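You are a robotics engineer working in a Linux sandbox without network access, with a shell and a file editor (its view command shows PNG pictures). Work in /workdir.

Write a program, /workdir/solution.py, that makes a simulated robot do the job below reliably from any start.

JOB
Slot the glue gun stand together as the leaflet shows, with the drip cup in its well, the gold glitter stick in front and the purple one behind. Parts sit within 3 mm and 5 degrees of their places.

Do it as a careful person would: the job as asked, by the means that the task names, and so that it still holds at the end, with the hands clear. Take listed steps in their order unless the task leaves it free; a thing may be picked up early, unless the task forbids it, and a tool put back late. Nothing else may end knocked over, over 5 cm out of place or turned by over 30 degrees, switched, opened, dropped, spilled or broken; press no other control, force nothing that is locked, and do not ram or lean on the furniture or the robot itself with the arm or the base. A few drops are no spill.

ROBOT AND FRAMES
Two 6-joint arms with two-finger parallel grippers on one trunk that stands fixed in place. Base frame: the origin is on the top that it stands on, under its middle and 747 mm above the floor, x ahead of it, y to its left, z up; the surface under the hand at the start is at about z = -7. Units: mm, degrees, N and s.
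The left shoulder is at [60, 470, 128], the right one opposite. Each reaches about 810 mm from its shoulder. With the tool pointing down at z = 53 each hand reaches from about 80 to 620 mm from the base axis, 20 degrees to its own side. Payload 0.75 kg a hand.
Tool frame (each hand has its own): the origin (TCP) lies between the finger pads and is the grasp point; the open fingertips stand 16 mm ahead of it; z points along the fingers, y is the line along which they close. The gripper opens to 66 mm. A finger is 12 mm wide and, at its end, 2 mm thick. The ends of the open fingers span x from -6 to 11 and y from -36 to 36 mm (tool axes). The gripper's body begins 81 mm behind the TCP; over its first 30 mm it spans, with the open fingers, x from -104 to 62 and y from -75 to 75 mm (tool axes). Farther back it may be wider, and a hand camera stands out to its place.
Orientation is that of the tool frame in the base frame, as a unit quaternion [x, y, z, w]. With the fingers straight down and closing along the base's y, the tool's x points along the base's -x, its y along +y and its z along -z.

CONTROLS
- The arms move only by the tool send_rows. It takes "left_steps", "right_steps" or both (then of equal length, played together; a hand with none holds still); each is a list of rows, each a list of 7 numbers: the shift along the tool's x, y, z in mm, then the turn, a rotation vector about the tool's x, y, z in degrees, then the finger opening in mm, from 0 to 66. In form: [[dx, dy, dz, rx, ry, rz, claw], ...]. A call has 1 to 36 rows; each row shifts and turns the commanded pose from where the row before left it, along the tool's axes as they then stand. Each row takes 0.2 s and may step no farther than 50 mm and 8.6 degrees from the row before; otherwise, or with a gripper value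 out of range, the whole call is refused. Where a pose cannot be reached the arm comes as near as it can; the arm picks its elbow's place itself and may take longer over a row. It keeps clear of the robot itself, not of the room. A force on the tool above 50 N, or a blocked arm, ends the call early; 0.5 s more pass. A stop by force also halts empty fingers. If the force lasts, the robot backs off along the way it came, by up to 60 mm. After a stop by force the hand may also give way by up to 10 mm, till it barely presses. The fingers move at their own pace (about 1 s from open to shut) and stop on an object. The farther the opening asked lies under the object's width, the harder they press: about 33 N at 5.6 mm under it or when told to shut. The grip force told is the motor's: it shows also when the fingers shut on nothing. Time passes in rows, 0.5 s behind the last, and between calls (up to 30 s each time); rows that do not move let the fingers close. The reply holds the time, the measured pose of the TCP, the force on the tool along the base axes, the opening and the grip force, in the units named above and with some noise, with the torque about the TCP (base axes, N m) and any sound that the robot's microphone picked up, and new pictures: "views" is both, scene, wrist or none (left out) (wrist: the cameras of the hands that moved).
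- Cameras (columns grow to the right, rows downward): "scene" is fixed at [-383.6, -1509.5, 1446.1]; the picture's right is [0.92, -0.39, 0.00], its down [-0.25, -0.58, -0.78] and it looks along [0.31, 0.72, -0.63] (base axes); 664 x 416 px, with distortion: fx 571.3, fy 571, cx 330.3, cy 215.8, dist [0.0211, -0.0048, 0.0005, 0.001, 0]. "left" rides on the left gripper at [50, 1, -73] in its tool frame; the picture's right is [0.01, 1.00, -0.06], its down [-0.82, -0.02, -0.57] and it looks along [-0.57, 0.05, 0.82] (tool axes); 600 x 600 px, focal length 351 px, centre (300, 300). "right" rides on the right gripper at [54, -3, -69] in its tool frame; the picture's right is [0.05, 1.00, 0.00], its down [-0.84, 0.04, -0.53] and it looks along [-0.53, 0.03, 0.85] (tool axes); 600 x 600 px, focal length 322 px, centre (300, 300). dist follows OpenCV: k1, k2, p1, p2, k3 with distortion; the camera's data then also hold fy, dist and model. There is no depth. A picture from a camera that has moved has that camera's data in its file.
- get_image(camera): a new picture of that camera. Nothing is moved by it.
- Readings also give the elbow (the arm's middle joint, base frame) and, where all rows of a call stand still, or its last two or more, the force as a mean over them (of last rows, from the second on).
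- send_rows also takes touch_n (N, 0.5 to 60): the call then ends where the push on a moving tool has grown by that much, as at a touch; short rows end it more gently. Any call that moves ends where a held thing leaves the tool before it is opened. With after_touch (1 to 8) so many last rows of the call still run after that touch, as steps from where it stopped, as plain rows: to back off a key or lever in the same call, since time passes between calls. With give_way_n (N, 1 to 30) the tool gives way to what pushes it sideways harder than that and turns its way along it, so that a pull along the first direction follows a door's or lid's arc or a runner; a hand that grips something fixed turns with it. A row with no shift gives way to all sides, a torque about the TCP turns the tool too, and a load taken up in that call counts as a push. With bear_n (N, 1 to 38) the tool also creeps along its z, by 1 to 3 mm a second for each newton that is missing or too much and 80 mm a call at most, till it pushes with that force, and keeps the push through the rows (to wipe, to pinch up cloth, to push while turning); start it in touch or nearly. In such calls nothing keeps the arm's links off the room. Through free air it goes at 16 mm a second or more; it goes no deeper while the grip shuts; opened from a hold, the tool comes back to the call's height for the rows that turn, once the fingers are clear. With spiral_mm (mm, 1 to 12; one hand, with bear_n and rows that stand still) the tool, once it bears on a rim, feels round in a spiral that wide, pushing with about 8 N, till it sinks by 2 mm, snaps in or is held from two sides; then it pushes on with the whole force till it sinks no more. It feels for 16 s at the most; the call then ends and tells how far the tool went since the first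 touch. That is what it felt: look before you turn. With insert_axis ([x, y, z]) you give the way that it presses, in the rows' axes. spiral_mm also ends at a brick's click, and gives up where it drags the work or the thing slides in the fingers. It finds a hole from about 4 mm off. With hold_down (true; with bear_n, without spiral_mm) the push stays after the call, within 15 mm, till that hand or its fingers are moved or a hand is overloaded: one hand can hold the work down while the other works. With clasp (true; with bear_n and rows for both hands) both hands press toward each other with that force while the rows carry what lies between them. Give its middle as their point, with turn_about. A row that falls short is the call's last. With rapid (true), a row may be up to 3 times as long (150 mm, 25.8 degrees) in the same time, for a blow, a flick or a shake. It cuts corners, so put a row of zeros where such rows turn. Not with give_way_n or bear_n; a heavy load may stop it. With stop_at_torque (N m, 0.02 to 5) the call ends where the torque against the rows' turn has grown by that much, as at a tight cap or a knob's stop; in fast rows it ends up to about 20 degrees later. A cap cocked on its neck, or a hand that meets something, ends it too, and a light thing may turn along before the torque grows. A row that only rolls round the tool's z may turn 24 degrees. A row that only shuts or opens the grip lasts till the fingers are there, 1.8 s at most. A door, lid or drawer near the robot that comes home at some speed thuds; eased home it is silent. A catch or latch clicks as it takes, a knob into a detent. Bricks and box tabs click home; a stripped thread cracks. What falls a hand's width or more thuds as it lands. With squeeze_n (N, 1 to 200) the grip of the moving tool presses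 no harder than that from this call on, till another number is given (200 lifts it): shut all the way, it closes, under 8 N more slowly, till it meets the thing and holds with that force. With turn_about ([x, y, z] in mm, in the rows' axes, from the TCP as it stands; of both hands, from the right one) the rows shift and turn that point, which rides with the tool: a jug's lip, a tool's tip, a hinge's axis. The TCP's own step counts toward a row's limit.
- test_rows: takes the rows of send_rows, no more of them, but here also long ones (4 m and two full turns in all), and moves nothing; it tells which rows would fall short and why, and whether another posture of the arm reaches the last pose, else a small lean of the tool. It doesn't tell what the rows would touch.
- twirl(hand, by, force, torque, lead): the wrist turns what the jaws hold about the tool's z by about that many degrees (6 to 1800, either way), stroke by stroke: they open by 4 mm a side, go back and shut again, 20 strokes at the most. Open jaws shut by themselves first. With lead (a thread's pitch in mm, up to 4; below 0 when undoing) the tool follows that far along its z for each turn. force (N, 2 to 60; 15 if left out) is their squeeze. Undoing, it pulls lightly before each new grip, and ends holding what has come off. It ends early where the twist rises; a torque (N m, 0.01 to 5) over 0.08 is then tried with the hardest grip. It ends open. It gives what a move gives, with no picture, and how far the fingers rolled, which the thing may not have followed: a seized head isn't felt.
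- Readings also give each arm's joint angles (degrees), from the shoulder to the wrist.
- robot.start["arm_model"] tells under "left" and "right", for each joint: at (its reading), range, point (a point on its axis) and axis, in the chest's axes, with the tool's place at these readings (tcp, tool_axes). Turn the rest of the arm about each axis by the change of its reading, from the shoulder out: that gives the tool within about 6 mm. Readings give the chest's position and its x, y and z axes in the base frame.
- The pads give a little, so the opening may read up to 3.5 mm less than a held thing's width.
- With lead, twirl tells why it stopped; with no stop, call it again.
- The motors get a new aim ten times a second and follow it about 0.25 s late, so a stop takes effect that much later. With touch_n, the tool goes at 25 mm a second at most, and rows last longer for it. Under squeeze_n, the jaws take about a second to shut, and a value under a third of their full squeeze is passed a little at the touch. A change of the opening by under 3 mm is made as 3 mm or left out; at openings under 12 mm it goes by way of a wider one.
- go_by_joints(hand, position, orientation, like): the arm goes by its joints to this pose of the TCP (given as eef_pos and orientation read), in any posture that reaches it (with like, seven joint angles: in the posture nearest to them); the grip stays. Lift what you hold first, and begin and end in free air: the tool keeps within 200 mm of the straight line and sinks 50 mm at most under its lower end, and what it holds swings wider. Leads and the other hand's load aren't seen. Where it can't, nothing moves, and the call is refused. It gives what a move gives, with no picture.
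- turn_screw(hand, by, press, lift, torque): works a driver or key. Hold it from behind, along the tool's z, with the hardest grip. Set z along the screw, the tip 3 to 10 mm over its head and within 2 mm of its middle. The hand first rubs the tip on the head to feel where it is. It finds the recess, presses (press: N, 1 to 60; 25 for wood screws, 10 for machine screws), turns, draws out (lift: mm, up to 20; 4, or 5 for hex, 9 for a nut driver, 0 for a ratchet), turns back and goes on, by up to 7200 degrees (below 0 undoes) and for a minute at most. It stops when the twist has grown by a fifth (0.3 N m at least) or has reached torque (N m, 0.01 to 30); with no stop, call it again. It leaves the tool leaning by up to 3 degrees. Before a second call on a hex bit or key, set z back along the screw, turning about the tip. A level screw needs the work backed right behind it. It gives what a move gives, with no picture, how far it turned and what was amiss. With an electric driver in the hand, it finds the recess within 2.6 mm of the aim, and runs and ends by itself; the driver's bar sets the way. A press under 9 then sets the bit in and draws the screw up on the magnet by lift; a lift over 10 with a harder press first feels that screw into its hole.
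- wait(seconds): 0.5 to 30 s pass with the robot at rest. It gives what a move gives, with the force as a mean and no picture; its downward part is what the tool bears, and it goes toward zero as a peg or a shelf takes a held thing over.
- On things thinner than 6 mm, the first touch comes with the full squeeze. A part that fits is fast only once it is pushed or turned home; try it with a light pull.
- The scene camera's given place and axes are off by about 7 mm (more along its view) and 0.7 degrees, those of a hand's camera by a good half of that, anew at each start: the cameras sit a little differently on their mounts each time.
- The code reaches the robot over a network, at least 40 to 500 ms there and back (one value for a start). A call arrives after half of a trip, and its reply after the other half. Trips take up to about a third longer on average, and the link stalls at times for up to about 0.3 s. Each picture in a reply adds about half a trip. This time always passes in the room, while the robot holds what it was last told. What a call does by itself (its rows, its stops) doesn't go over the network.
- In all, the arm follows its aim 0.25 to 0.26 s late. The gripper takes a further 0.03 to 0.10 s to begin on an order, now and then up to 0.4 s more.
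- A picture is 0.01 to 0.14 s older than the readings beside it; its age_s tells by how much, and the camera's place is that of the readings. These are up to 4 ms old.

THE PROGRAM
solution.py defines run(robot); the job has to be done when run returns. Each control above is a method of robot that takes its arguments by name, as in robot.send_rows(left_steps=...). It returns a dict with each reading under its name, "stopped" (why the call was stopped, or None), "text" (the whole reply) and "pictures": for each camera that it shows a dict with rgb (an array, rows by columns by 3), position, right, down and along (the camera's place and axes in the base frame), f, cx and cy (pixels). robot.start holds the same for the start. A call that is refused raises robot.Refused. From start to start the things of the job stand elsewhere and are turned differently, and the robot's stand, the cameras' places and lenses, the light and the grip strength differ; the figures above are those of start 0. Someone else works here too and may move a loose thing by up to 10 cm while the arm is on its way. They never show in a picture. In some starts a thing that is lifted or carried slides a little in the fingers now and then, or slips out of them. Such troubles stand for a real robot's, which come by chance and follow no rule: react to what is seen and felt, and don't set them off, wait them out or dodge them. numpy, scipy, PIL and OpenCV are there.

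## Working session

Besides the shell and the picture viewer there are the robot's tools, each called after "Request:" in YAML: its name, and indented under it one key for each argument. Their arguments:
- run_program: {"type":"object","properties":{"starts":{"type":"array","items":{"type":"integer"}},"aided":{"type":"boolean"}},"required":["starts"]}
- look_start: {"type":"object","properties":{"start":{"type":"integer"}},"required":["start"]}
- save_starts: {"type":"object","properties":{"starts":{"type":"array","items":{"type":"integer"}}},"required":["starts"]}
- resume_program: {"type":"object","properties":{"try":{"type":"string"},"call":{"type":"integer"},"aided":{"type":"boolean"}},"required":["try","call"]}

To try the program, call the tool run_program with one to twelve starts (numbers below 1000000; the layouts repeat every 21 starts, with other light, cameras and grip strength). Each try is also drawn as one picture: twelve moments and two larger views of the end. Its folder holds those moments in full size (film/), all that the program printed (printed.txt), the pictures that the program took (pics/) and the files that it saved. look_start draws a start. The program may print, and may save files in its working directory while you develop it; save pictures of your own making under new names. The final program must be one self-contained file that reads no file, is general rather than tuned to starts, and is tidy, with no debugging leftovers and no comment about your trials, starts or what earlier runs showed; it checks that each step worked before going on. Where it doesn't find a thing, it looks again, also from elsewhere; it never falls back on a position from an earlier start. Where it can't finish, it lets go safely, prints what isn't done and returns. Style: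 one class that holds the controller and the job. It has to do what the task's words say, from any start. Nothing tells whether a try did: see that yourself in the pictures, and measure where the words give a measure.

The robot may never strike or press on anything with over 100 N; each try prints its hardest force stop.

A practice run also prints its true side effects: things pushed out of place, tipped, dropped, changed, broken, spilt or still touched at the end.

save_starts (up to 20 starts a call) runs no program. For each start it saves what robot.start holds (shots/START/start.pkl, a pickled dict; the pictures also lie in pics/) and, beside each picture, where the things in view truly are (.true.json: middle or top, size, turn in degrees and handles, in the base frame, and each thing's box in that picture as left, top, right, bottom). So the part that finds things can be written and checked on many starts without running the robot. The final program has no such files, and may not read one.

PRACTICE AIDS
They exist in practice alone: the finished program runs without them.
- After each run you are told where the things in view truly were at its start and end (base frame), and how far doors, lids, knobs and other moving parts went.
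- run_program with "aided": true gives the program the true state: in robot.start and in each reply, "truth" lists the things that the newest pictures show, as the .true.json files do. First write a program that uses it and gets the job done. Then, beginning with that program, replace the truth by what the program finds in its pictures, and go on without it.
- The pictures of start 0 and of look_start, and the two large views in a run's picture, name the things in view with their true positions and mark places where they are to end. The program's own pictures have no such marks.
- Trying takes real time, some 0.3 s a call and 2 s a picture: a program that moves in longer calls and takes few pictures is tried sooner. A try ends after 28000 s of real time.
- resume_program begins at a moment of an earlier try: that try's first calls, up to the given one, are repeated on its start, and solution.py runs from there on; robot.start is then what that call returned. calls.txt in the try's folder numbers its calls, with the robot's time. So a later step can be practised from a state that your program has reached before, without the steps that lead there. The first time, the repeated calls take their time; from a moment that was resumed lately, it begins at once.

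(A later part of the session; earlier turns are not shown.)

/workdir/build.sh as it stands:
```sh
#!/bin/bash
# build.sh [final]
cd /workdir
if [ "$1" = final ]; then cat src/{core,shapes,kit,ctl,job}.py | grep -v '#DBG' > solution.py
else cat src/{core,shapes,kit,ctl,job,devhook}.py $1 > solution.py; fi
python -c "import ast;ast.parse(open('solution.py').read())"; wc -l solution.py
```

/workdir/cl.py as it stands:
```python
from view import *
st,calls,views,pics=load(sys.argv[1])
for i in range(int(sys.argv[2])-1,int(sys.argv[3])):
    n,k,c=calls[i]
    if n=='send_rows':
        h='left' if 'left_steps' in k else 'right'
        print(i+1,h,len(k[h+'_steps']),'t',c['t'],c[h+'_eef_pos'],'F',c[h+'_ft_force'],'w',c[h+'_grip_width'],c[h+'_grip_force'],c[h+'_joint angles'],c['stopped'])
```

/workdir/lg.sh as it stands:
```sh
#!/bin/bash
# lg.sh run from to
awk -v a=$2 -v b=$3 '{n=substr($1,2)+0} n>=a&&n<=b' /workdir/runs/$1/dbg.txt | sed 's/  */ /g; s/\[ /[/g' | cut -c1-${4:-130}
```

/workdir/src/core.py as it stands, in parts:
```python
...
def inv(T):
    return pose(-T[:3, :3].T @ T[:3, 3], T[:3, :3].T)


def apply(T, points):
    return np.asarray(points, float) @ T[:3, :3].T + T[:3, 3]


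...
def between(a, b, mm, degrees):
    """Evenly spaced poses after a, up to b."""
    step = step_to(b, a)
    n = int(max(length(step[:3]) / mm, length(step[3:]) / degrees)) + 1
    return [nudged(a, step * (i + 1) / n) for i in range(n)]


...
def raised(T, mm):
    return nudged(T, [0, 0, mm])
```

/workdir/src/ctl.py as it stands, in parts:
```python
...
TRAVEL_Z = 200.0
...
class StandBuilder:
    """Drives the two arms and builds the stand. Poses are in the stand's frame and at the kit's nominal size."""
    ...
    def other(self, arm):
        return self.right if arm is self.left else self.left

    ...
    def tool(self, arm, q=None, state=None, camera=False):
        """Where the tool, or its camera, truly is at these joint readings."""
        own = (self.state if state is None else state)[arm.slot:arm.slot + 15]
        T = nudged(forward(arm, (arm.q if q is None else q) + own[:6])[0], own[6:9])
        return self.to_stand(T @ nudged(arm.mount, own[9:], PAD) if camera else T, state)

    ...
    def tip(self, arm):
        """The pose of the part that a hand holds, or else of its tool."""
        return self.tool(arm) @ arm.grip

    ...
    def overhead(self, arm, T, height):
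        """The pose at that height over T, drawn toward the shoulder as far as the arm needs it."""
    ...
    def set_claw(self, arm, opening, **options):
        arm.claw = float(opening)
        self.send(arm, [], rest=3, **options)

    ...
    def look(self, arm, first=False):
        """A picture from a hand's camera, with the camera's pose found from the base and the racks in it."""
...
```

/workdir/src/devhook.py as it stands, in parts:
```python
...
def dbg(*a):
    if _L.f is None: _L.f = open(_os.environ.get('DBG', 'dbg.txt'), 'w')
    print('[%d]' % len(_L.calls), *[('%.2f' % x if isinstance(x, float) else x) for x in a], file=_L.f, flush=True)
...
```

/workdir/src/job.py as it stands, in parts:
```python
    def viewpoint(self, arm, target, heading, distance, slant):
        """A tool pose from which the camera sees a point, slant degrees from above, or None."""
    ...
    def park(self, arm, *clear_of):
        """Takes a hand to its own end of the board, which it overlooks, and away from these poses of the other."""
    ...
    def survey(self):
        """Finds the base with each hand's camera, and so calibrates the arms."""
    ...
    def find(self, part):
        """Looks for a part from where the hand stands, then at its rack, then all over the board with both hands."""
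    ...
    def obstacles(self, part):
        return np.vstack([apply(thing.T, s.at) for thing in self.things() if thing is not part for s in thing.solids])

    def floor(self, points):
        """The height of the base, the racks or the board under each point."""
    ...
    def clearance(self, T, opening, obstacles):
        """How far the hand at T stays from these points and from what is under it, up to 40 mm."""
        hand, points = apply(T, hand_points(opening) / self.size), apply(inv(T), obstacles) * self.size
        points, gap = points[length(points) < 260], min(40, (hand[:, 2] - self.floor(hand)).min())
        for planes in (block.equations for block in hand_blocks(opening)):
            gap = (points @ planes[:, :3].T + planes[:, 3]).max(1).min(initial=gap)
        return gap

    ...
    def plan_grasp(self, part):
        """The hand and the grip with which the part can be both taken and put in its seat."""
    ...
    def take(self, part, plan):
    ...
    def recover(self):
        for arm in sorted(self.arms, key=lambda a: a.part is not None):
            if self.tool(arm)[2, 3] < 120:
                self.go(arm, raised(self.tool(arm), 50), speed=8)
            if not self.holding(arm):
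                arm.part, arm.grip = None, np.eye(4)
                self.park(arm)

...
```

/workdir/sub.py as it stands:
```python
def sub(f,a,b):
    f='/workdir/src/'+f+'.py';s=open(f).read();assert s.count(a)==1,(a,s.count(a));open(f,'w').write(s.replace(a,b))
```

```bash
cd /workdir && ls runs/012_start960 && for s in 324 430 642 960 1278; do echo == $s; grep -B7 -E "SETBACK" runs/012_start$s/dbg.txt | head -32 | sed 's/  */ /g' | cut -c1-170; done; grep -h TEXT runs/012*/dbg.txt | cut -c1-200
```

```text
calls.pkl
calls.txt
dbg.txt
film
film.png
pics
printed.txt
solution.py
== 324
[193] cal racks m0.84 n703 [ 0.2 -0.18 0.13 0.01 -0.02 0.12]
[193] look #53 right k0.942 board [-0.7 -1.33 -0.07]
[193] confirm gold stick m0.69 n66 c0.64 [185.04 113.55 -14. ] [ 0.03 -0.03 -0.07] True
[193] plan gold stick right lean 10 90 150 13.50 6
[195] cal racks m0.75 n111 [ 0.21 0.17 0.07 -0.16 -0.04 -0.04]
[195] look #54 right k0.942 board [-0.7 -1.33 -0.06]
[195] confirm gold stick m0.68 n143 c0.57 [185.25 112.64 -14.01] [ 0.01 -0.01 89.94] False
[195] SETBACK the gold stick is not where it was
--
[197] look #55 right k0.942 board [-0.69 -1.35 -0.06]
[197] confirm gold stick m0.75 n81 c0.59 [184.91 114. -14. ] [-0. -0.12 89.94] False
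[197] confirm gold stick m0.72 n81 c0.61 [185.1 113.69 -14. ] [ 0.06 -0.07 -0.06] True
[197] plan gold stick right lean 10 90 150 13.50 6
[199] cal racks m0.74 n112 [ 0.15 0.03 0.07 -0.15 -0.02 -0.05]
[199] look #56 right k0.942 board [-0.69 -1.35 -0.06]
[199] confirm gold stick m0.67 n144 c0.57 [185.34 112.83 -14.05] [ 0.11 -0.12 89.94] False
[199] SETBACK the gold stick is not where it was
--
[201] cal racks m0.84 n708 [-0.09 -0.05 -0.08 0.01 0.01 0.08]
[201] look #57 right k0.942 board [-0.69 -1.37 -0.05]
[201] confirm gold stick m0.76 n78 c0.60 [184.97 113.95 -14. ] [-0.02 -0.18 89.95] True
[201] plan gold stick right lean 10 90 150 13.50 6
[203] cal racks m0.71 n114 [-0.28 -1.11 -0.08 -0.11 -0.08 0.05]
[203] look #58 right k0.942 board [-0.69 -1.38 -0.05]
[203] confirm gold stick m0.69 n144 c0.56 [184.82 112.9 -14. ] [ 0.18 -0.02 89.95] False
[203] SETBACK the gold stick is not where it was
== 430
[144] look #41 left k0.998 board [ 0.26 -0.06 -0.02]
[144] confirm drip cup m0.82 n138 c0.74 [-186.13 83.3 -17.87] [ 0.13 -0.06 59.96] True
[145] creep z 59.1 miss [-0.96 -0.06 -2.22 -0.21 0.23 0.14] trail [-0.96 -0.06 -2.22] F [ 1. -0.6 2.5]
[146] creep z 24.1 miss [-0.21 0.23 -1.03 -0.18 0.12 -0.25] trail [-1.17 0.17 -3.25] F [ 1.6 -0.2 3.6]
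[147] cal racks m0.76 n67 [-0.04 0.23 -0.12 -0.02 0. 0.06]
[147] look #42 left k0.998 board [ 0.26 -0.06 -0.02]
[147] confirm drip cup m0.04 n138 c0.00 [-186.65 82.68 -17.9 ] [ 0.1 -0.05 59.96] False
[147] SETBACK the drip cup is not where it was
== 642
[188] cal racks m0.86 n305 [-0.08 -0.1 0.14 -0.02 -0.02 -0.07]
[188] look #55 right k0.926 board [-1.09 -0.78 -0.05]
[189] cal base m0.81 n221 [ 0.21 0.23 -0.5 0.05 -0.04 -0.03]
[189] cal racks m0.80 n216 [-0.14 0.04 -0.29 0.05 0.02 -0. ]
[189] look #56 left k0.926 board [-1.25 -0.74 -0.05]
[189] confirm drip cup m0.46 n184 c0.97 [-63.52 -1.49 -11.94] [1.87 0.53 0. ] False
[189] RESULT drip cup [ 0.6 -1.91 1.06 1.87 0.53 0. ] m0.46
[189] SETBACK the drip cup doesn't sit right
--
[196] confirm drip cup m0.57 n130 c0.99 [-65.55 -0.34 -11.93] [ 1.5 -2.57 149.98] True
[197] creep z 65.1 miss [ 0.73 -1. -1.66 -0.42 0.1 -0.1 ] trail [ 0.73 -1. -1.66] F [1.1 1. 3.3]
[198] creep z 30.1 miss [ 0.81 1.34 -0.07 0.31 0.08 0.05] trail [ 1.53 0.34 -1.74] F [1.5 2.3 2.7]
[199] cal base m0.80 n95 [ 0.31 0.33 -0.38 -0.02 0.09 -0.06]
[199] cal racks m0.85 n164 [-0.04 -0.05 -0.01 -0.09 -0.02 0.06]
[199] look #59 right k0.926 board [-1.26 -0.75 -0.04]
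[199] confirm drip cup m0.45 n129 c0.99 [-65.83 -0. -11.82] [ 1.73 -2.57 149.98] False
[199] SETBACK the drip cup is not where it was
--
[206] confirm drip cup m0.60 n131 c0.99 [-65.59 -0.25 -11.98] [ 1.76 -2.84 149.97] True
[207] creep z 65.1 miss [ 0.88 -1.13 -1.63 -0.13 0.16 0.01] trail [ 0.88 -1.13 -1.63] F [0.1 1.1 3. ]
[208] creep z 30.1 miss [-0.18 -0.87 0.52 -0.13 0.17 0.05] trail [ 0.7 -2. -1.11] F [0.8 1.2 3.1]
[209] cal base m0.77 n99 [ 0.04 0.11 -0.48 -0.02 0.11 -0.02]
[209] cal racks m0.85 n166 [-0.02 -0.03 -0.02 -0.04 -0.02 0.04]
[209] look #62 right k0.926 board [-1.29 -0.75 -0.05]
[209] confirm drip cup m0.46 n130 c0.99 [-65.98 0.02 -11.9 ] [ 1.86 -2.96 149.97] False
[209] SETBACK the drip cup is not where it was
== 960
[81] look #26 right k0.981 board [1.36 0.27 0.22]
[81] confirm nozzle rest m0.73 n268 c0.96 [266.55 -18.49 -14.22] [ 0.23 -0.01 -89.72] True
[82] creep z 22.8 miss [-0.6 0.86 1.33 0.15 0.04 -0.16] trail [ 0.49 -0.06 -1.01] F [2. 0.2 3.4]
[83] grip 4.80 [ 0.29 -0.96 -1.85 0. -0.31 0.04] [1.25 0.02 4.36]
[85] TEXT heard: thud
[85] TEXT stopped in row 14 (right hand): the held thing left the tool; the commanded pose is now the measured one
[85] STOP right stopped in row 14 (right hand): the held thing left the tool; the commanded pose is now the measured one False [ -2.93 -77. 75.16 -1.43 0.67 0.23]
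[85] SETBACK the right hand was stopped
--
[106] cal base m0.87 n285 [-0.15 0. -0.04 -0. 0.04 -0.04]
[106] cal racks m0.81 n556 [-0.05 -0.14 0.08 -0. 0.03 -0.05]
[106] look #36 left k0.981 board [1.42 0.27 0.22]
[106] confirm nozzle rest m0.14 n224 c0.64 [ 28.59 75.34 -18.1 ] [ 0.05 -0.12 161.67] False
[106] confirm nozzle rest m0.16 n206 c0.67 [ 31.84 82.31 -18.03] [ 0.1 -0.06 143.29] False
[106] confirm nozzle rest m0.16 n203 c0.69 [ 32.34 82.49 -18. ] [ -0.05 0.05 138.92] False
[106] confirm nozzle rest m0.08 n187 c0.61 [ 40.31 79.39 -17.96] [ -0.02 0.08 124.16] False
[106] SETBACK the nozzle rest can't be found
--
[125] cal base m0.88 n301 [ 0.28 -0.14 -0.74 0. 0.05 0.01]
[125] cal racks m0.83 n592 [ 0.21 -0.03 -0.33 0.03 0.02 -0.01]
[125] look #45 left k0.981 board [1.48 0.28 0.21]
[125] confirm nozzle rest m0.15 n229 c0.64 [ 28.51 75.83 -18.1 ] [ -0.01 -0.1 161.14] False
[125] confirm nozzle rest m0.19 n209 c0.67 [ 31.2 82.63 -18.03] [ 0.12 -0.04 143.62] False
[125] confirm nozzle rest m0.16 n206 c0.67 [ 32.69 82.61 -18.01] [ -0.09 0.05 139.4 ] False
[125] confirm nozzle rest m0.11 n201 c0.59 [ 39.7 82.88 -17.94] [ -0.03 0.09 124.06] False
[125] SETBACK the nozzle rest can't be found
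== 1278
[220] cal racks m0.84 n292 [ 0.03 -0.1 0.02 -0. -0.03 -0.05]
[220] look #60 left k0.949 board [-0.21 -0.21 -0.01]
[220] confirm gold stick m0.74 n141 c0.85 [185.52 114.98 -14.02] [ 0.24 0. -0.01] True
[220] plan gold stick right lean 10 90 150 13.50 6
[223] cal racks m0.72 n121 [-0.35 0.18 0.36 -0.14 0.13 -0.1 ]
[223] look #61 right k0.949 board [-0.21 -0.21 -0.01]
[223] confirm gold stick m0.61 n158 c0.55 [185.92 115.96 -13.95] [ 0.04 -0.09 89.99] False
[223] SETBACK the gold stick is not where it was
--
[240] cal racks m0.84 n299 [-0.02 0.03 0.08 0.01 -0.01 -0.03]
[240] look #69 left k0.949 board [-0.22 -0.22 -0. ]
[240] confirm gold stick m0.76 n141 c0.85 [185.35 115.07 -14.01] [ 0.28 -0.24 90. ] True
[240] plan gold stick right lean 10 90 150 13.50 6
[243] cal racks m0.73 n117 [-0.78 0.55 -0.12 -0.18 0.18 -0.06]
[243] look #70 right k0.949 board [-0.22 -0.22 -0. ]
[243] confirm gold stick m0.60 n150 c0.55 [186.03 116.29 -13.96] [ 0.23 -0.23 90. ] False
[243] SETBACK the gold stick is not where it was
--
[260] cal racks m0.84 n296 [ 0.03 -0.09 -0.12 -0. -0.01 -0.06]
[260] look #78 left k0.949 board [-0.23 -0.23 0. ]
[260] confirm gold stick m0.76 n140 c0.85 [185.33 115.24 -14. ] [ 0.46 -0.36 90. ] True
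[260] plan gold stick right lean 10 90 150 13.50 6
[263] cal racks m0.75 n119 [-0.41 -0.57 0.04 -0.17 0.15 -0.04]
[263] look #79 right k0.949 board [-0.23 -0.23 0. ]
[263] confirm gold stick m0.60 n150 c0.56 [185.88 116.43 -13.93] [ 0.3 -0.28 90. ] False
[263] SETBACK the gold stick is not where it was
[85] TEXT heard: thud
[85] TEXT stopped in row 14 (right hand): the held thing left the tool; the commanded pose is now the measured one
```

```bash
cd /workdir && python view.py 012_start324 /tmp/a.png 54,53 1 2 "gold stick" 150 raw && python view.py 012_start1278 /tmp/b.png 61,60 1 2 "gold stick" 150 raw && python view.py 012_start642 /tmp/c.png 55,56,58,59 2 4 "drip cup" 75 && python view.py 012_start430 /tmp/d.png 41,42 .5 2 raw &&  python view.py 012_start960 /tmp/e.png 28,36 .5 2 raw && python -c "
import cv2,numpy as np
r=lambda x:cv2.imread('/tmp/%s.png'%x)
cv2.imwrite('/tmp/m.png',np.vstack([np.hstack([r('a'),r('b')]),r('c'),np.hstack([r('d'),r('e')])]))"; ./lg.sh 012_start642 150 187 | grep -v -E "cal |look"; python cl.py 012_start960 82 86
```

```text
[150] creep z 72.0 miss [0.6 0.45 -0.06 0.18 -0.11 -0. ] trail [0.84 -0.99 -1.91] F [0.3 0.8 3.4]
[151] creep z 62.0 miss [0.75 0.64 -0.21 0.19 -0.15 -0.01] trail [0.84 -0.99 -1.91] F [0.6 1.1 3.8]
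[152] creep z 58.0 miss [-0.41 0.94 0.95 0.27 -0.01 0. ] trail [0.62 -0.47 -1.91] F [0.1 1.6 4. ]
[153] creep z 53.0 miss [0.25 -0.11 0.6 0.23 -0.05 0.03] trail [0.76 -0.53 -1.91] F [0.8 1.2 3.2]
[154] creep z 43.0 miss [0.29 -0.17 0.33 0.19 -0.05 0.01] trail [0.76 -0.53 -1.91] F [0.4 1.1 4.6]
[155] creep z 34.0 miss [0.45 -0.96 -1.93 0.16 -0.23 0.23] trail [0.76 -0.53 -1.91] F [0.5 1.5 8.3]
[155] pushed [-0.45 0.96 -0.07 -0.16 0.23 -0.23] [0.5 1.5 8.3]
[160] confirm barrel rest m0.83 n549 c0.96 [47.67 0.33 36.12] [0.14 -0.01 -90.18] True
[160] RESULT barrel rest [-0.29 -0.38 0.12 0.1 0.08 -0.18] m0.83
[163] confirm drip cup m0.68 n145 c0.78 [-69.63 100.61 -18.1 ] [0.05 -0.03 -0.1 ] True
[163] confirm gold stick m0.74 n141 c0.66 [185.24 113.64 -14.02] [-0.13 -0.04 -0.07] True
[163] plan drip cup left lean 10 60 360 11.32 8
[165] confirm drip cup m0.68 n141 c0.68 [-69.82 100.99 -17.83] [0.14 -0.09 59.9 ] True
[166] creep z 59.5 miss [-0.45 0.28 -3.78 -0.03 0.41 -0.03] trail [-0.45 0.28 -3.78] F [1.1 -0.3 3.1]
[167] creep z 24.5 miss [0.66 -0.6 -0.06 0.15 -0.29 -0.2 ] trail [0.2 -0.33 -3.84] F [-0.6 -0.1 3.3]
[168] confirm drip cup m0.78 n141 c0.73 [-69.89 100.9 -17.74] [0.28 -0.2 59.9 ] True
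[169] creep z 17.6 miss [0.59 -0.3 1.39 0.17 -0.07 -0.09] trail [0.79 -0.62 -2.45] F [-0.3 2.6 3.1]
[170] grip 41.40 [-0.27 -1.11 -5.26 0.17 0.22 -0.12] [0.33 -0.19 1.91]
[172] watcher (65, 52, 350) 8
[175] confirm drip cup m0.76 n167 c0.96 [-62.91 -1.05 35.87] [0.24 -0.35 -0.19] True
[175] watch step [-0.02 0.24 0.33 0.12 0.07 -0. ] sd [0.13 0.08 0.14 0.35 0.27 0. ]
[176] creep z 24.0 miss [0.12 -0.21 -3.43 -0.27 0.36 0.27] trail [0. 0. 0.] F [-0.3 0.1 2.7]
[177] creep z 14.0 miss [-0.45 0.8 -3.27 -0.37 0.34 0.25] trail [-0.45 0.8 -3.27] F [-0.2 -0.4 3.4]
[179] confirm drip cup m0.77 n153 c0.99 [-61.9 -3.98 17.19] [0.31 -0.33 -0.19] True
[179] watch step [-0.03 -0.01 0.02 -0.03 0. -0. ] sd [0.15 0.08 0.17 0.35 0.27 0. ]
[180] creep z 8.0 miss [1.33 0.98 1.48 0.39 -0.17 -0.25] trail [0.28 1.34 -2.68] F [-2.7 3.7 2.3]
[181] creep z 3.0 miss [-0.04 -0.45 -0.18 0.23 0.06 -0.29] trail [0.25 1.09 -2.75] F [-0.6 -0.1 3.5]
[182] creep z -7.0 miss [-0.64 -1.56 -2.96 0.25 -0.08 -0.3 ] trail [0.25 1.09 -2.75] F [-0.2 -0.7 8.5]
[183] creep z -15.0 miss [-1.62 -1.32 -8.59 0. 0.33 0.52] trail [0.25 1.09 -2.75] F [-2.6 3. 12.2]
[184] creep z -19.0 miss [-3.18 -1.07 -10.33 -0.16 0.63 0.54] trail [0.25 1.09 -2.75] F [-2.2 3.1 13.2]
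[184] pushed [3.18 1.07 4.33 0.16 -0.63 -0.54] [-2.2 3.1 13.2]
82 right 3 t 120.9 [307.5, -302.7, 46.1] F [2.0, 0.2, 3.4] w 19.7 0.0 [34.5, 0.2, 0.0, 127.1, -0.9, 52.9, 30.8] None
83 right 3 t 122.6 [307.4, -302.4, 45.6] F [0.4, 0.1, 4.1] w 4.8 24.2 [34.8, 0.3, 0.0, 127.1, -1.3, 52.8, 31.4] None
84 right 7 t 124.6 [305.9, -303.2, 69.9] F [1.3, -0.2, -6.7] w 4.8 23.9 [34.9, -2.7, 0.0, 125.2, -1.3, 57.9, 31.5] None
85 right 19 t 128.5 [312.8, -106.2, 221.9] F [-0.5, -0.7, 0.4] w 0.0 19.2 [55.6, 17.4, 0.0, 67.7, -0.9, 95.6, 51.8] stopped in row 14 (right hand): the held thing left the tool; the commanded pose is now the measured one
86 right 15 t 132.2 [304.1, -290.8, 244.1] F [7.6, 4.7, 3.5] w 65.6 0.0 [36.6, -11.2, 0.0, 99.3, -0.5, 91.1, -51.7] None
```

View /tmp/m.png

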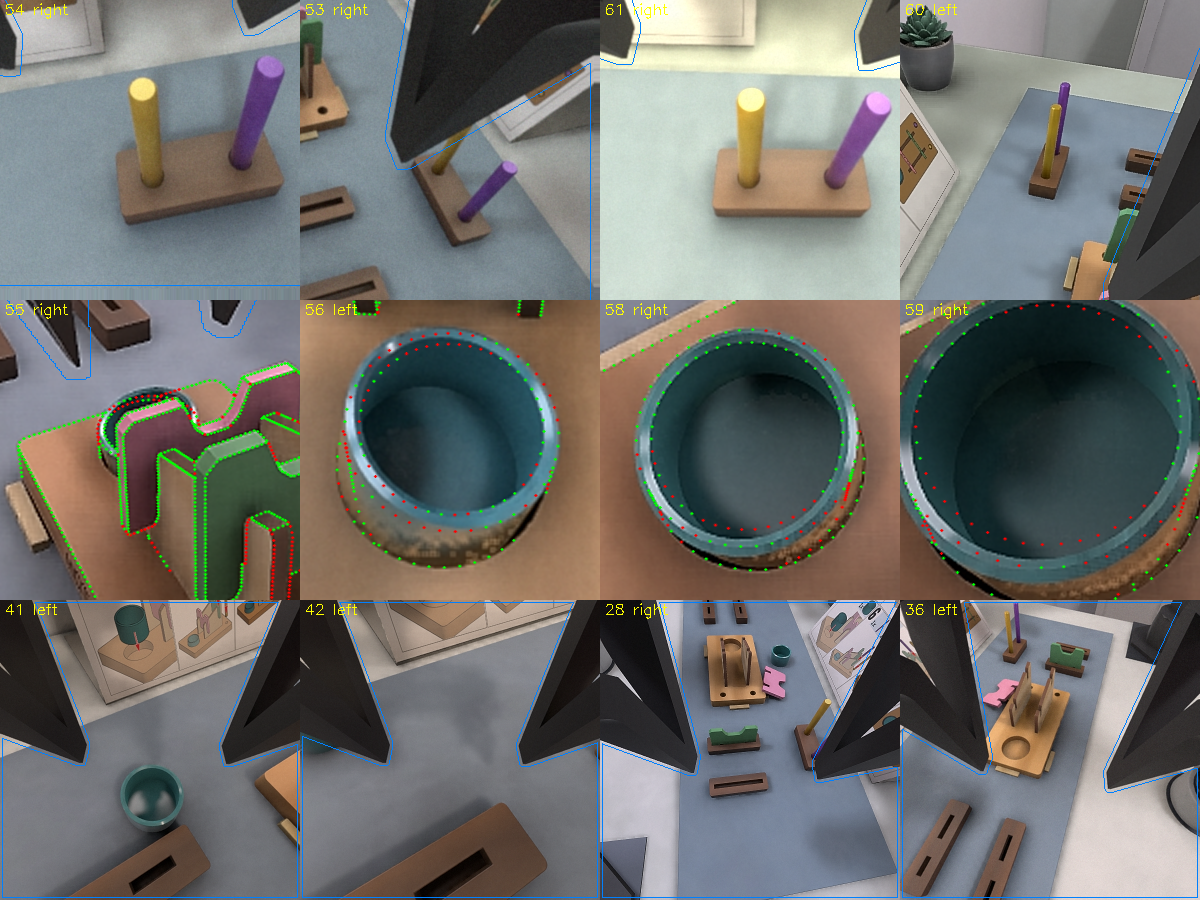

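```bash
cd /workdir && cat > ws.py <<'E'
import sys,glob,re,numpy as np
np.set_printoptions(precision=1,suppress=True,linewidth=200)
for d in sorted(sum([glob.glob('runs/%s*'%a) for a in sys.argv[1:]],[])):
    part='';k=0
    for l in open(d+'/dbg.txt'):
        if '] plan' in l: part=' '.join(l.split()[2:4]);k=0
        if 'watch step' in l:
            s=np.array(re.findall(r'\[([^\]]*)\]',l)[1].split(),float);k+=1
            if np.linalg.norm(s[:3])>(2.5 if k==1 else 1.2) or np.linalg.norm(s[3:])>(2.5 if k==1 else 1.5): print(d[5:],l.split()[0],part,k,s)
E
python ws.py 011 012; grep -c "RETRY gate rim" runs/012*/dbg.txt | tr '\n' ' '; cat runs/012_start960/calls.txt | sed -n 84,87p | cut -c1-300; ./lg.sh 012_start430 147 160 | grep -E "confirm|plan"
```

```text
011_start4 [59] front side 1 [-3.1  0.1  0.5  0.1 -0.6 -0.2]
011_start4 [143] barrel rest 2 [-0.  -0.  -3.7 -0.1  0.  -0. ]
011_start4 [211] gold stick 1 [ 0.4  0.2  5.8 -0.3 -0.5 -0. ]
011_start5 [196] gold stick 2 [-0.2 -0.  -1.6  0.  -0.8 -0. ]
011_start5 [267] purple stick 2 [-0.2 -0.  -1.6 -0.1 -0.8 -0. ]
011_start6 [24] back side 1 [-1.6 -0.  -6.5  0.3  0.9  0.3]
011_start7 [112] barrel rest 1 [-0.3 -0.  -4.4 -0.3  1.   0. ]
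012_start1066 [208] gold stick 1 [ 0.9  0.2  5.3 -0.6  0.   0. ]
012_start107 [23] back side 1 [-1.3 -0.1 -4.9 -0.5  1.3  0.8]
012_start1278 [55] front side 1 [-0.2 -0.  -9.8 -0.2  1.1  0.1]
012_start218 [23] back side 1 [-0.3  0.1 -5.7 -0.4  1.4 -0.3]
012_start218 [51] front side 1 [-0.6  0.2 -5.4  0.2 -0.7 -0.8]
012_start218 [90] nozzle rest 1 [-1.   0.  -6.6 -0.3  0.9 -0. ]
012_start324 [70] front side 1 [-0.7 -0.1 -4.  -0.1  0.8  0.5]
012_start748 [24] back side 1 [ 1.   0.2 -4.7 -0.2  2.5  0.1]
012_start748 [168] drip cup 1 [-0.4  0.2 -6.   0.5  1.2  0. ]
runs/012_start1066/dbg.txt:3 runs/012_start107/dbg.txt:4 runs/012_start1172/dbg.txt:3 runs/012_start1278/dbg.txt:2 runs/012_start218/dbg.txt:2 runs/012_start324/dbg.txt:2 runs/012_start430/dbg.txt:0 runs/012_start536/dbg.txt:4 runs/012_start642/dbg.txt:4 runs/012_start748/dbg.txt:3 runs/012_start854/dbg.txt:2 runs/012_start960/dbg.txt:1 84 124.6 s send_rows
85 128.5 s send_rows
86 132.2 s send_rows
87 132.3 s get_image
[147] confirm drip cup m0.04 n138 c0.00 [-186.65 82.68 -17.9 ] [0.1 -0.05 59.96] False
[150] confirm drip cup m0.74 n145 c0.80 [-246.81 160.21 -18.06] [0.03 -0. -0. ] True
[150] plan drip cup left lean 0 360 360 12.48 6
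[152] confirm drip cup m0.78 n138 c0.90 [-246.62 160.11 -18.05] [0.04 -0.16 -0.01] True
[155] confirm drip cup m0.78 n138 c0.81 [-246.48 160.1 -18. ] [0.05 -0.14 -0.01] True
```

```bash
cd /workdir
python - <<'E'
from sub import sub
sub('core','from scipy.spatial import ConvexHull','from scipy.spatial import ConvexHull, KDTree')
sub('ctl','''        """Up, across above everything on the board, and down to T."""
        here, arm.trail = self.tool(arm), np.zeros(6)
        height = TRAVEL_Z if arm.part else TRAVEL_Z - 45
        up, over = (self.overhead(arm, X, height) for X in (here, T))
''','''        """Up, across and down to T; a part is carried no higher than its way needs."""
        here, arm.trail, obstacles = self.tool(arm), np.zeros(6), self.obstacles(arm.part)
        for height in range(60 if arm.part else TRAVEL_Z, 260, 15):
            up, over = (self.overhead(arm, X, height) for X in (here, T))
            if self.passable(arm, [up] + between(up, over, 20, 15), obstacles):
                break
''')
sub('ctl','''    def travel(self, arm, T):''','''    def passable(self, arm, poses, obstacles):
        if arm.part:
            load = np.vstack([apply(T @ arm.grip, arm.part.solids[0].at[::3]) for T in poses])
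            if (load[:, 2] - self.floor(load)).min() < 25 or KDTree(obstacles).query(load)[0].min() < 25:
                return False
        return all(self.clearance(T, round(arm.claw), obstacles) > 18 for T in poses)

    def travel(self, arm, T):''')
sub('ctl','TRAVEL_Z = 200.0','TRAVEL_Z = 155')
sub('job','TRAVEL_Z - 45 - T','TRAVEL_Z - T')
E
cat > exp/e3.py <<'E'

def _drops(self):
    self.survey()
    rng = np.random.default_rng(int(abs(self.robot.start['left_eef_pos'][0] * 977 + self.robot.start['right_eef_pos'][1] * 131)))
    for p in self.parts: p.cover = min(p.cover, .45)
    order = [self.parts[i] for i in (0, 1, 4, 2, 3, 5, 6)]
    for part in order:
        try:
            self.find(part); plan = self.plan_grasp(part); self.take(part, plan); arm = plan.arm
            send = self.send
            def cut(a, path, **k):
                n = int(len(path) * rng.uniform(.15, 1)) + 1
                send(a, path[:n]); raise StopIteration
            self.send = cut
            try: self.travel(arm, raised(plan.seat, part.gates[0] + 32) @ inv(arm.grip))
            except StopIteration: pass
            self.send = send
            dbg('DROP', part.name, self.tip(arm)[:3, 3])
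            self.set_claw(arm, plan.hold.width * self.size + 6); self.set_claw(arm, 66)
            arm.part, arm.grip, part.T = None, np.eye(4), None
            self.parts = [p for p in self.parts if p is not part]
            self.park(arm)
        except Setback as e:
            dbg('SETBACK', e); self.recover()
    dbg('SCAN')
    for arm in self.arms:
        self.look(arm)
        for x, y, h, s in ((200, 0, 80, 15), (200, 0, 30, 35), (100, 40, 110, 35), (60, 0, 30, 35), (30, 0, 80, 15), (-30, 0, 80, 40)):
            T = self.viewpoint(arm, np.array([-arm.side * x, y, 0]), 90 - arm.side * h, 260, s)
            if T is not None:
                self.park(self.other(arm), T); self.travel(arm, T); self.look(arm)
        self.park(arm)
StandBuilder.build = _drops
E
./build.sh exp/e3.py; python -c "
import json
for s in (0,2,8):
  for t in json.load(open(f'/workdir/shots/{s}/pics/000_scene.true.json'))['things']:
    if 'leaflet' in t['name'] or 'board' in t['name']: print(t)
"
```

```text
1173 solution.py
{'name': 'glue gun stand project board', 'centre': [342.0, -28.0, 6.0], 'size': [836.0, 309.0, 27.0], 'yaw': -91.0, 'tilt': 0, 'foot_top_z': [-7.0, 20.0], 'box': [279, 173, 445, 331]}
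{'name': 'glue gun stand leaflet', 'centre': [615.0, -32.0, 125.0], 'size': [420.0, 193.0, 265.0], 'yaw': -91.0, 'tilt': 0, 'foot_top_z': [-7.0, 258.0], 'box': [374, 137, 464, 262]}
{'name': 'glue gun stand project board', 'centre': [320.0, -3.0, 3.0], 'size': [786.0, 290.0, 25.0], 'yaw': -94.0, 'tilt': 0, 'foot_top_z': [-10.0, 16.0], 'box': [233, 70, 545, 409]}
{'name': 'glue gun stand leaflet', 'centre': [588.0, -56.0, 123.0], 'size': [420.0, 193.0, 265.0], 'yaw': -94.0, 'tilt': 0, 'foot_top_z': [-10.0, 256.0], 'box': [395, -3, 651, 254]}
{'name': 'glue gun stand project board', 'centre': [359.0, 17.0, 9.0], 'size': [794.0, 293.0, 26.0], 'yaw': -88.0, 'tilt': 0, 'foot_top_z': [-4.0, 22.0], 'box': [274, 173, 455, 316]}
{'name': 'glue gun stand leaflet', 'centre': [619.0, 17.0, 129.0], 'size': [420.0, 193.0, 265.0], 'yaw': -88.0, 'tilt': 0, 'foot_top_z': [-4.0, 261.0], 'box': [376, 131, 464, 250]}
```

Request:
run_program:
  starts: [0,2,9,10,15,18]
  aided: true

```text
start 0: the program ran to its end; ended at 249 s after 126 calls; force stops 0; side effects: gs rest0 was dropped, not set down; picture: runs/013_start0/film.png
truly, at the start (base frame, mm): stand side middle [261.0, 202.0, 48.0], turned -91.0 degrees; stand side middle [345.0, 201.0, 48.0], turned -91.0 degrees; nozzle rest middle [279.0, -291.0, 30.0], turned 179.0 degrees; barrel rest middle [280.0, -217.0, 33.0], turned 179.0 degrees; drip cup middle [422.0, 93.0, 15.0], turned 24.0 degrees; gold glitter stick middle [415.0, -214.0, 55.0], turned -83.0 degrees; purple glitter stick middle [414.0, -262.0, 55.0], turned -146.0 degrees; stand base middle [303.0, -28.0, 11.0], turned -91.0 degrees; glue gun stand project board middle [342.0, -28.0, 6.0], turned -91.0 degrees; glue gun stand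 leaflet middle [615.0, -32.0, 125.0], turned -91.0 degrees
truly, at the end (base frame, mm): stand side middle [280.0, -47.0, 50.0], turned -91.0 degrees; stand side middle [301.0, 127.0, 17.0], turned -63.0 degrees; nozzle rest middle [279.0, -291.0, 30.0], turned 179.0 degrees; barrel rest middle [426.0, -82.0, 29.0], turned -2.0 degrees; drip cup middle [439.0, 46.0, 15.0], turned 24.0 degrees; gold glitter stick middle [404.0, -174.0, 7.0], turned 153.0 degrees; purple glitter stick middle [339.0, -176.0, 7.0], turned -64.0 degrees; stand base middle [302.0, -28.0, 11.0], turned -91.0 degrees; yellow t-shirt middle [274.0, 529.0, 28.0], its own corners (two of the hem, then the upper outer ends) [[213.0, 505.0, -6.0], [264.0, 552.0, -6.0], [379.0, 517.0, -6.0], [297.0, 489.0, -6.0]], the middle of its top edge [289.0, 507.0, 69.0], 17% lying open; glue gun stand project board middle [342.0, -28.0, 6.0], turned -91.0 degrees; brush pot middle [654.0, 320.0, 40.0], turned 122.0 degrees; cactus middle [558.0, 533.0, 73.0], turned 58.0 degrees; glue gun stand leaflet middle [615.0, -32.0, 125.0], turned -91.0 degrees; grey-potted succulent middle [614.0, -491.0, 45.0], turned -154.0 degrees

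start 2: the program ran to its end; ended at 203 s after 129 calls; force stops 0; side effects: gs rest1 was dropped, not set down; picture: runs/013_start2/film.png
truly, at the start (base frame, mm): stand side middle [255.0, 217.0, 43.0], turned -94.0 degrees; stand side middle [335.0, 211.0, 43.0], turned -94.0 degrees; nozzle rest middle [236.0, -265.0, 22.0], turned 173.0 degrees; barrel rest middle [252.0, -196.0, 25.0], turned 180.0 degrees; drip cup middle [371.0, 18.0, 11.0], turned -88.0 degrees; gold glitter stick middle [378.0, -182.0, 49.0], turned -5.0 degrees; purple glitter stick middle [375.0, -227.0, 49.0], turned 71.0 degrees; stand base middle [283.0, -1.0, 7.0], turned -94.0 degrees; glue gun stand project board middle [320.0, -3.0, 3.0], turned -94.0 degrees; glue gun stand leaflet middle [588.0, -56.0, 123.0], turned -94.0 degrees; white-potted succulent middle [573.0, -406.0, 43.0], turned 172.0 degrees
truly, at the end (base frame, mm): stand side middle [189.0, 106.0, 2.0], turned -120.0 degrees; stand side middle [286.0, 125.0, 11.0], turned -102.0 degrees; nozzle rest middle [284.0, 7.0, 39.0], turned 175.0 degrees; barrel rest middle [262.0, -156.0, 25.0], turned 178.0 degrees; drip cup middle [286.0, 59.0, 16.0], turned -141.0 degrees; gold glitter stick middle [285.0, -135.0, 4.0], turned 47.0 degrees; purple glitter stick middle [305.0, -82.0, 50.0], turned 109.0 degrees; stand base middle [282.0, -1.0, 7.0], turned -94.0 degrees; glue gun stand project board middle [320.0, -3.0, 3.0], turned -94.0 degrees; yellow t-shirt middle [283.0, 557.0, 25.0], its own corners (two of the hem, then the upper outer ends) [[221.0, 536.0, -8.0], [275.0, 580.0, -8.0], [387.0, 539.0, -8.0], [304.0, 516.0, -9.0]], the middle of its top edge [297.0, 534.0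, 67.0], 17% lying open; white-potted succulent middle [573.0, -406.0, 43.0], turned 172.0 degrees; glue gun stand leaflet middle [588.0, -56.0, 123.0], turned -94.0 degrees

start 9: the program ran to its end; ended at 247 s after 129 calls; force stops 0; side effects: none; picture: runs/013_start9/film.png
truly, at the start (base frame, mm): stand side middle [304.0, 177.0, 43.0], turned -93.0 degrees; stand side middle [384.0, 172.0, 43.0], turned -93.0 degrees; nozzle rest middle [301.0, -242.0, 22.0], turned -179.0 degrees; barrel rest middle [299.0, -290.0, 29.0], turned 177.0 degrees; drip cup middle [461.0, 37.0, 11.0], turned -83.0 degrees; gold glitter stick middle [431.0, -224.0, 50.0], turned -158.0 degrees; purple glitter stick middle [428.0, -269.0, 50.0], turned 61.0 degrees; stand base middle [333.0, -42.0, 7.0], turned -93.0 degrees; glue gun stand project board middle [371.0, -44.0, 3.0], turned -93.0 degrees; glue gun stand leaflet middle [641.0, -9.0, 123.0], turned -95.0 degrees; grey-potted succulent middle [635.0, -474.0, 43.0], turned -32.0 degrees
truly, at the end (base frame, mm): stand side middle [252.0, -35.0, 10.0], turned -86.0 degrees; stand side middle [415.0, -8.0, 9.0], turned -111.0 degrees; nozzle rest middle [316.0, -185.0, 9.0], turned 177.0 degrees; barrel rest middle [303.0, -245.0, 12.0], turned 177.0 degrees; drip cup middle [337.0, 18.0, 16.0], turned -144.0 degrees; gold glitter stick middle [300.0, -121.0, 51.0], turned -127.0 degrees; purple glitter stick middle [396.0, -207.0, 46.0], turned 59.0 degrees; cactus middle [96.0, 278.0, 71.0], turned -102.0 degrees; stand base middle [333.0, -42.0, 7.0], turned -93.0 degrees; glue gun stand project board middle [371.0, -44.0, 3.0], turned -93.0 degrees; yellow t-shirt middle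 [329.0, 515.0, 25.0], its own corners (two of the hem, then the upper outer ends) [[268.0, 494.0, -8.0], [321.0, 539.0, -8.0], [434.0, 498.0, -8.0], [351.0, 475.0, -9.0]], the middle of its top edge [343.0, 493.0, 67.0], 17% lying open; glue gun stand leaflet middle [641.0, -9.0, 123.0], turned -95.0 degrees

start 10: the program ran to its end; ended at 261 s after 131 calls; force stops 0; side effects: none; picture: runs/013_start10/film.png
truly, at the start (base frame, mm): stand side middle [273.0, 172.0, 50.0], turned -91.0 degrees; stand side middle [358.0, 171.0, 50.0], turned -91.0 degrees; nozzle rest middle [310.0, -227.0, 28.0], turned 3.0 degrees; barrel rest middle [291.0, -323.0, 35.0], turned -1.0 degrees; drip cup middle [400.0, 126.0, 16.0], turned -93.0 degrees; gold glitter stick middle [427.0, -246.0, 57.0], turned -138.0 degrees; purple glitter stick middle [426.0, -294.0, 57.0], turned -45.0 degrees; stand base middle [315.0, -58.0, 12.0], turned -91.0 degrees; glue gun stand project board middle [355.0, -59.0, 7.0], turned -91.0 degrees; glue gun stand leaflet middle [628.0, -99.0, 127.0], turned -91.0 degrees
truly, at the end (base frame, mm): stand side middle [283.0, 97.0, 48.0], turned 163.0 degrees; stand side middle [285.0, -11.0, 24.0], turned -96.0 degrees; nozzle rest middle [230.0, -27.0, 22.0], turned -25.0 degrees; barrel rest middle [313.0, -71.0, 28.0], turned -1.0 degrees; drip cup middle [315.0, 6.0, 40.0], turned -155.0 degrees; gold glitter stick middle [324.0, -137.0, 29.0], turned -168.0 degrees; purple glitter stick middle [365.0, -185.0, 53.0], turned -18.0 degrees; stand base middle [315.0, -58.0, 12.0], turned -91.0 degrees; yellow t-shirt middle [287.0, 498.0, 29.0], its own corners (two of the hem, then the upper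 outer ends) [[226.0, 474.0, -5.0], [277.0, 521.0, -5.0], [392.0, 486.0, -5.0], [310.0, 459.0, -5.0]], the middle of its top edge [302.0, 476.0, 71.0], 17% lying open; glue gun stand project board middle [355.0, -59.0, 7.0], turned -91.0 degrees; glue gun stand leaflet middle [628.0, -99.0, 127.0], turned -91.0 degrees

start 15: the program ran to its end; ended at 239 s after 136 calls; force stops 0; side effects: gs rest0 was dropped, not set down; picture: runs/013_start15/film.png
truly, at the start (base frame, mm): stand side middle [264.0, 183.0, 53.0], turned -88.0 degrees; stand side middle [347.0, 185.0, 53.0], turned -88.0 degrees; nozzle rest middle [305.0, -302.0, 35.0], turned -178.0 degrees; barrel rest middle [303.0, -229.0, 38.0], turned -178.0 degrees; drip cup middle [425.0, -11.0, 19.0], turned 96.0 degrees; gold glitter stick middle [435.0, -220.0, 60.0], turned -126.0 degrees; purple glitter stick middle [437.0, -267.0, 60.0], turned 8.0 degrees; stand base middle [316.0, -42.0, 15.0], turned -88.0 degrees; glue gun stand project board middle [355.0, -40.0, 11.0], turned -88.0 degrees; glue gun stand leaflet middle [629.0, -105.0, 130.0], turned -88.0 degrees; grey-potted succulent middle [664.0, 253.0, 50.0], turned 10.0 degrees
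truly, at the end (base frame, mm): stand side middle [274.0, 92.0, 54.0], turned -89.0 degrees; stand side middle [292.0, -3.0, 27.0], turned -90.0 degrees; nozzle rest middle [313.0, -89.0, 49.0], turned -178.0 degrees; barrel rest middle [308.0, -192.0, 18.0], turned -179.0 degrees; drip cup middle [353.0, 22.0, 40.0], turned 68.0 degrees; gold glitter stick middle [202.0, -33.0, 12.0], turned 123.0 degrees; purple glitter stick middle [361.0, -200.0, 12.0], turned 2.0 degrees; stand base middle [316.0, -42.0, 15.0], turned -88.0 degrees; yellow t-shirt middle [260.0, 513.0, 33.0], its own corners (two of the hem, then the upper outer ends) [[201.0, 486.0, -1.0], [250.0, 535.0, -1.0], [366.0, 506.0, -1.0], [286.0, 475.0, -1.0]], the middle of its top edge [277.0, 492.0, 74.0], 17% lying open; glue gun stand project board middle [355.0, -40.0, 11.0], turned -88.0 degrees; glue gun stand leaflet middle [629.0, -105.0, 130.0], turned -88.0 degrees; grey-potted succulent middle [664.0, 253.0, 50.0], turned 10.0 degrees

start 18: the program ran to its end; ended at 214 s after 133 calls; force stops 0; side effects: gs rest1 was dropped, not set down; picture: runs/013_start18/film.png
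truly, at the start (base frame, mm): stand side middle [278.0, 192.0, 53.0], turned -89.0 degrees; stand side middle [359.0, 193.0, 53.0], turned -89.0 degrees; nozzle rest middle [307.0, -278.0, 35.0], turned -179.0 degrees; barrel rest middle [306.0, -206.0, 38.0], turned -179.0 degrees; drip cup middle [396.0, 154.0, 20.0], turned 152.0 degrees; gold glitter stick middle [434.0, -201.0, 59.0], turned 76.0 degrees; purple glitter stick middle [435.0, -247.0, 59.0], turned 106.0 degrees; stand base middle [323.0, -26.0, 16.0], turned -89.0 degrees; glue gun stand project board middle [361.0, -25.0, 12.0], turned -89.0 degrees; glue gun stand leaflet middle [626.0, 14.0, 132.0], turned -88.0 degrees
truly, at the end (base frame, mm): stand side middle [228.0, 140.0, 16.0], turned -91.0 degrees; stand side middle [309.0, 133.0, 22.0], turned -74.0 degrees; nozzle rest middle [156.0, -73.0, 23.0], turned 2.0 degrees; barrel rest middle [309.0, -117.0, 52.0], turned -180.0 degrees; drip cup middle [375.0, 117.0, 23.0], turned 129.0 degrees; gold glitter stick middle [414.0, -126.0, 13.0], turned -15.0 degrees; purple glitter stick middle [372.0, -146.0, 55.0], turned 97.0 degrees; stand base middle [323.0, -26.0, 16.0], turned -89.0 degrees; glue gun stand project board middle [361.0, -25.0, 12.0], turned -89.0 degrees; yellow t-shirt middle [279.0, 530.0, 34.0], its own corners (two of the hem, then the upper outer ends) [[220.0, 505.0, 1.0], [270.0, 553.0, 1.0], [385.0, 520.0, 1.0], [304.0, 491.0, 0.0]], the middle of its top edge [295.0, 509.0, 76.0], 17% lying open; glue gun stand leaflet middle [626.0, 14.0, 132.0], turned -88.0 degrees; grey-potted succulent middle [668.0, -401.0, 52.0], turned -113.0 degrees
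```

```bash
cd /workdir && for s in 0 2 9 10 15 18; do grep -E "DROP|SETB|STOP" runs/013_start$s/dbg.txt | sed 's/  */ /g' | cut -c1-60| tr '\n' ';'; echo; done; for s in 0 2 9 10 15 18; do n=$(sed -n '/SCAN/,$p' runs/013_start$s/dbg.txt | grep -o 'look #[0-9]*' | sed 's/look #//' | sed -n '3p;11p' | tr '\n' ',' | sed 's/,$//'); python view.py 013_start$s /tmp/s$s.png $n .66 2 raw; done; python -c "
import cv2,numpy as np
r=lambda x:cv2.imread('/tmp/s%s.png'%x)
cv2.imwrite('/tmp/m.png',np.vstack([np.hstack([r(a),r(b)]) for a,b in ((0,2),(9,10),(15,18))]))"
```

```text
[20] DROP back side [-175.84 33.26 34.33];[33] DROP front side [ 19.94 -22.55 33.81];[42] SETBACK the drip cup is not where it was;[54] DROP nozzle rest [264.81 -22.49 69.94];[67] DROP barrel rest [49.91 0.75 99.73];[82] DROP gold stick [ 84.22 -32.49 35.68];[95] DROP purple stick [85.33 27.13 36.08];
[20] DROP back side [-132.85 27.69 33.55];[33] DROP front side [-92.03 -33.87 32.94];[46] DROP drip cup [-59.94 9.53 33.1 ];[59] DROP nozzle rest [-7.94 1.09 80.37];[72] DROP barrel rest [167.34 -12.13 55.91];[85] DROP gold stick [157.29 72.66 37.34];[98] DROP purple stick [85.09 30. 37.26];
[20] DROP back side [-36.62 22.09 32.75];[33] DROP front side [ -8.73 -23.75 33.61];[46] DROP drip cup [-64.19 0.16 31.22];[59] DROP nozzle rest [165.68 -16.75 37.63];[72] DROP barrel rest [219.69 -16.61 47.79];[85] DROP gold stick [ 85.18 -29.51 33.44];[98] DROP purple stick [170.78 77.05 36.05];
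[21] DROP back side [-8.24 21.78 34.86];[34] DROP front side [-92.73 -33.34 32.47];[48] DROP drip cup [-63.25 -0.04 33.75];[61] DROP nozzle rest [16.73 -2.31 73.6 ];[74] DROP barrel rest [ 48.84 -2.24 100.65];[89] DROP gold stick [113.17 10.56 36.56];[102] DROP purple stick [126.16 50.45 37.07];
[21] DROP back side [-37.89 22.28 32.92];[34] DROP front side [-132.82 -39.12 34.57];[48] DROP drip cup [-58.72 20.7 29.32];[62] DROP nozzle rest [47.62 -6.81 76.37];[75] DROP barrel rest [119.6 -13.09 68.56];[92] DROP gold stick [ 83.14 -28.74 33.5 ];[105] DROP purple stick [104.8 38.03 36.92];
[20] DROP back side [-176.79 32.51 37.49];[33] DROP front side [-182.76 -41.48 36.18];[46] DROP drip cup [-149.29 51.49 28.96];[59] DROP nozzle rest [47.47 -5.39 78.13];[72] DROP barrel rest [96.84 -7.91 78.98];[89] DROP gold stick [162.55 78.84 37.9 ];[102] DROP purple stick [127.01 49.78 35.45];
```

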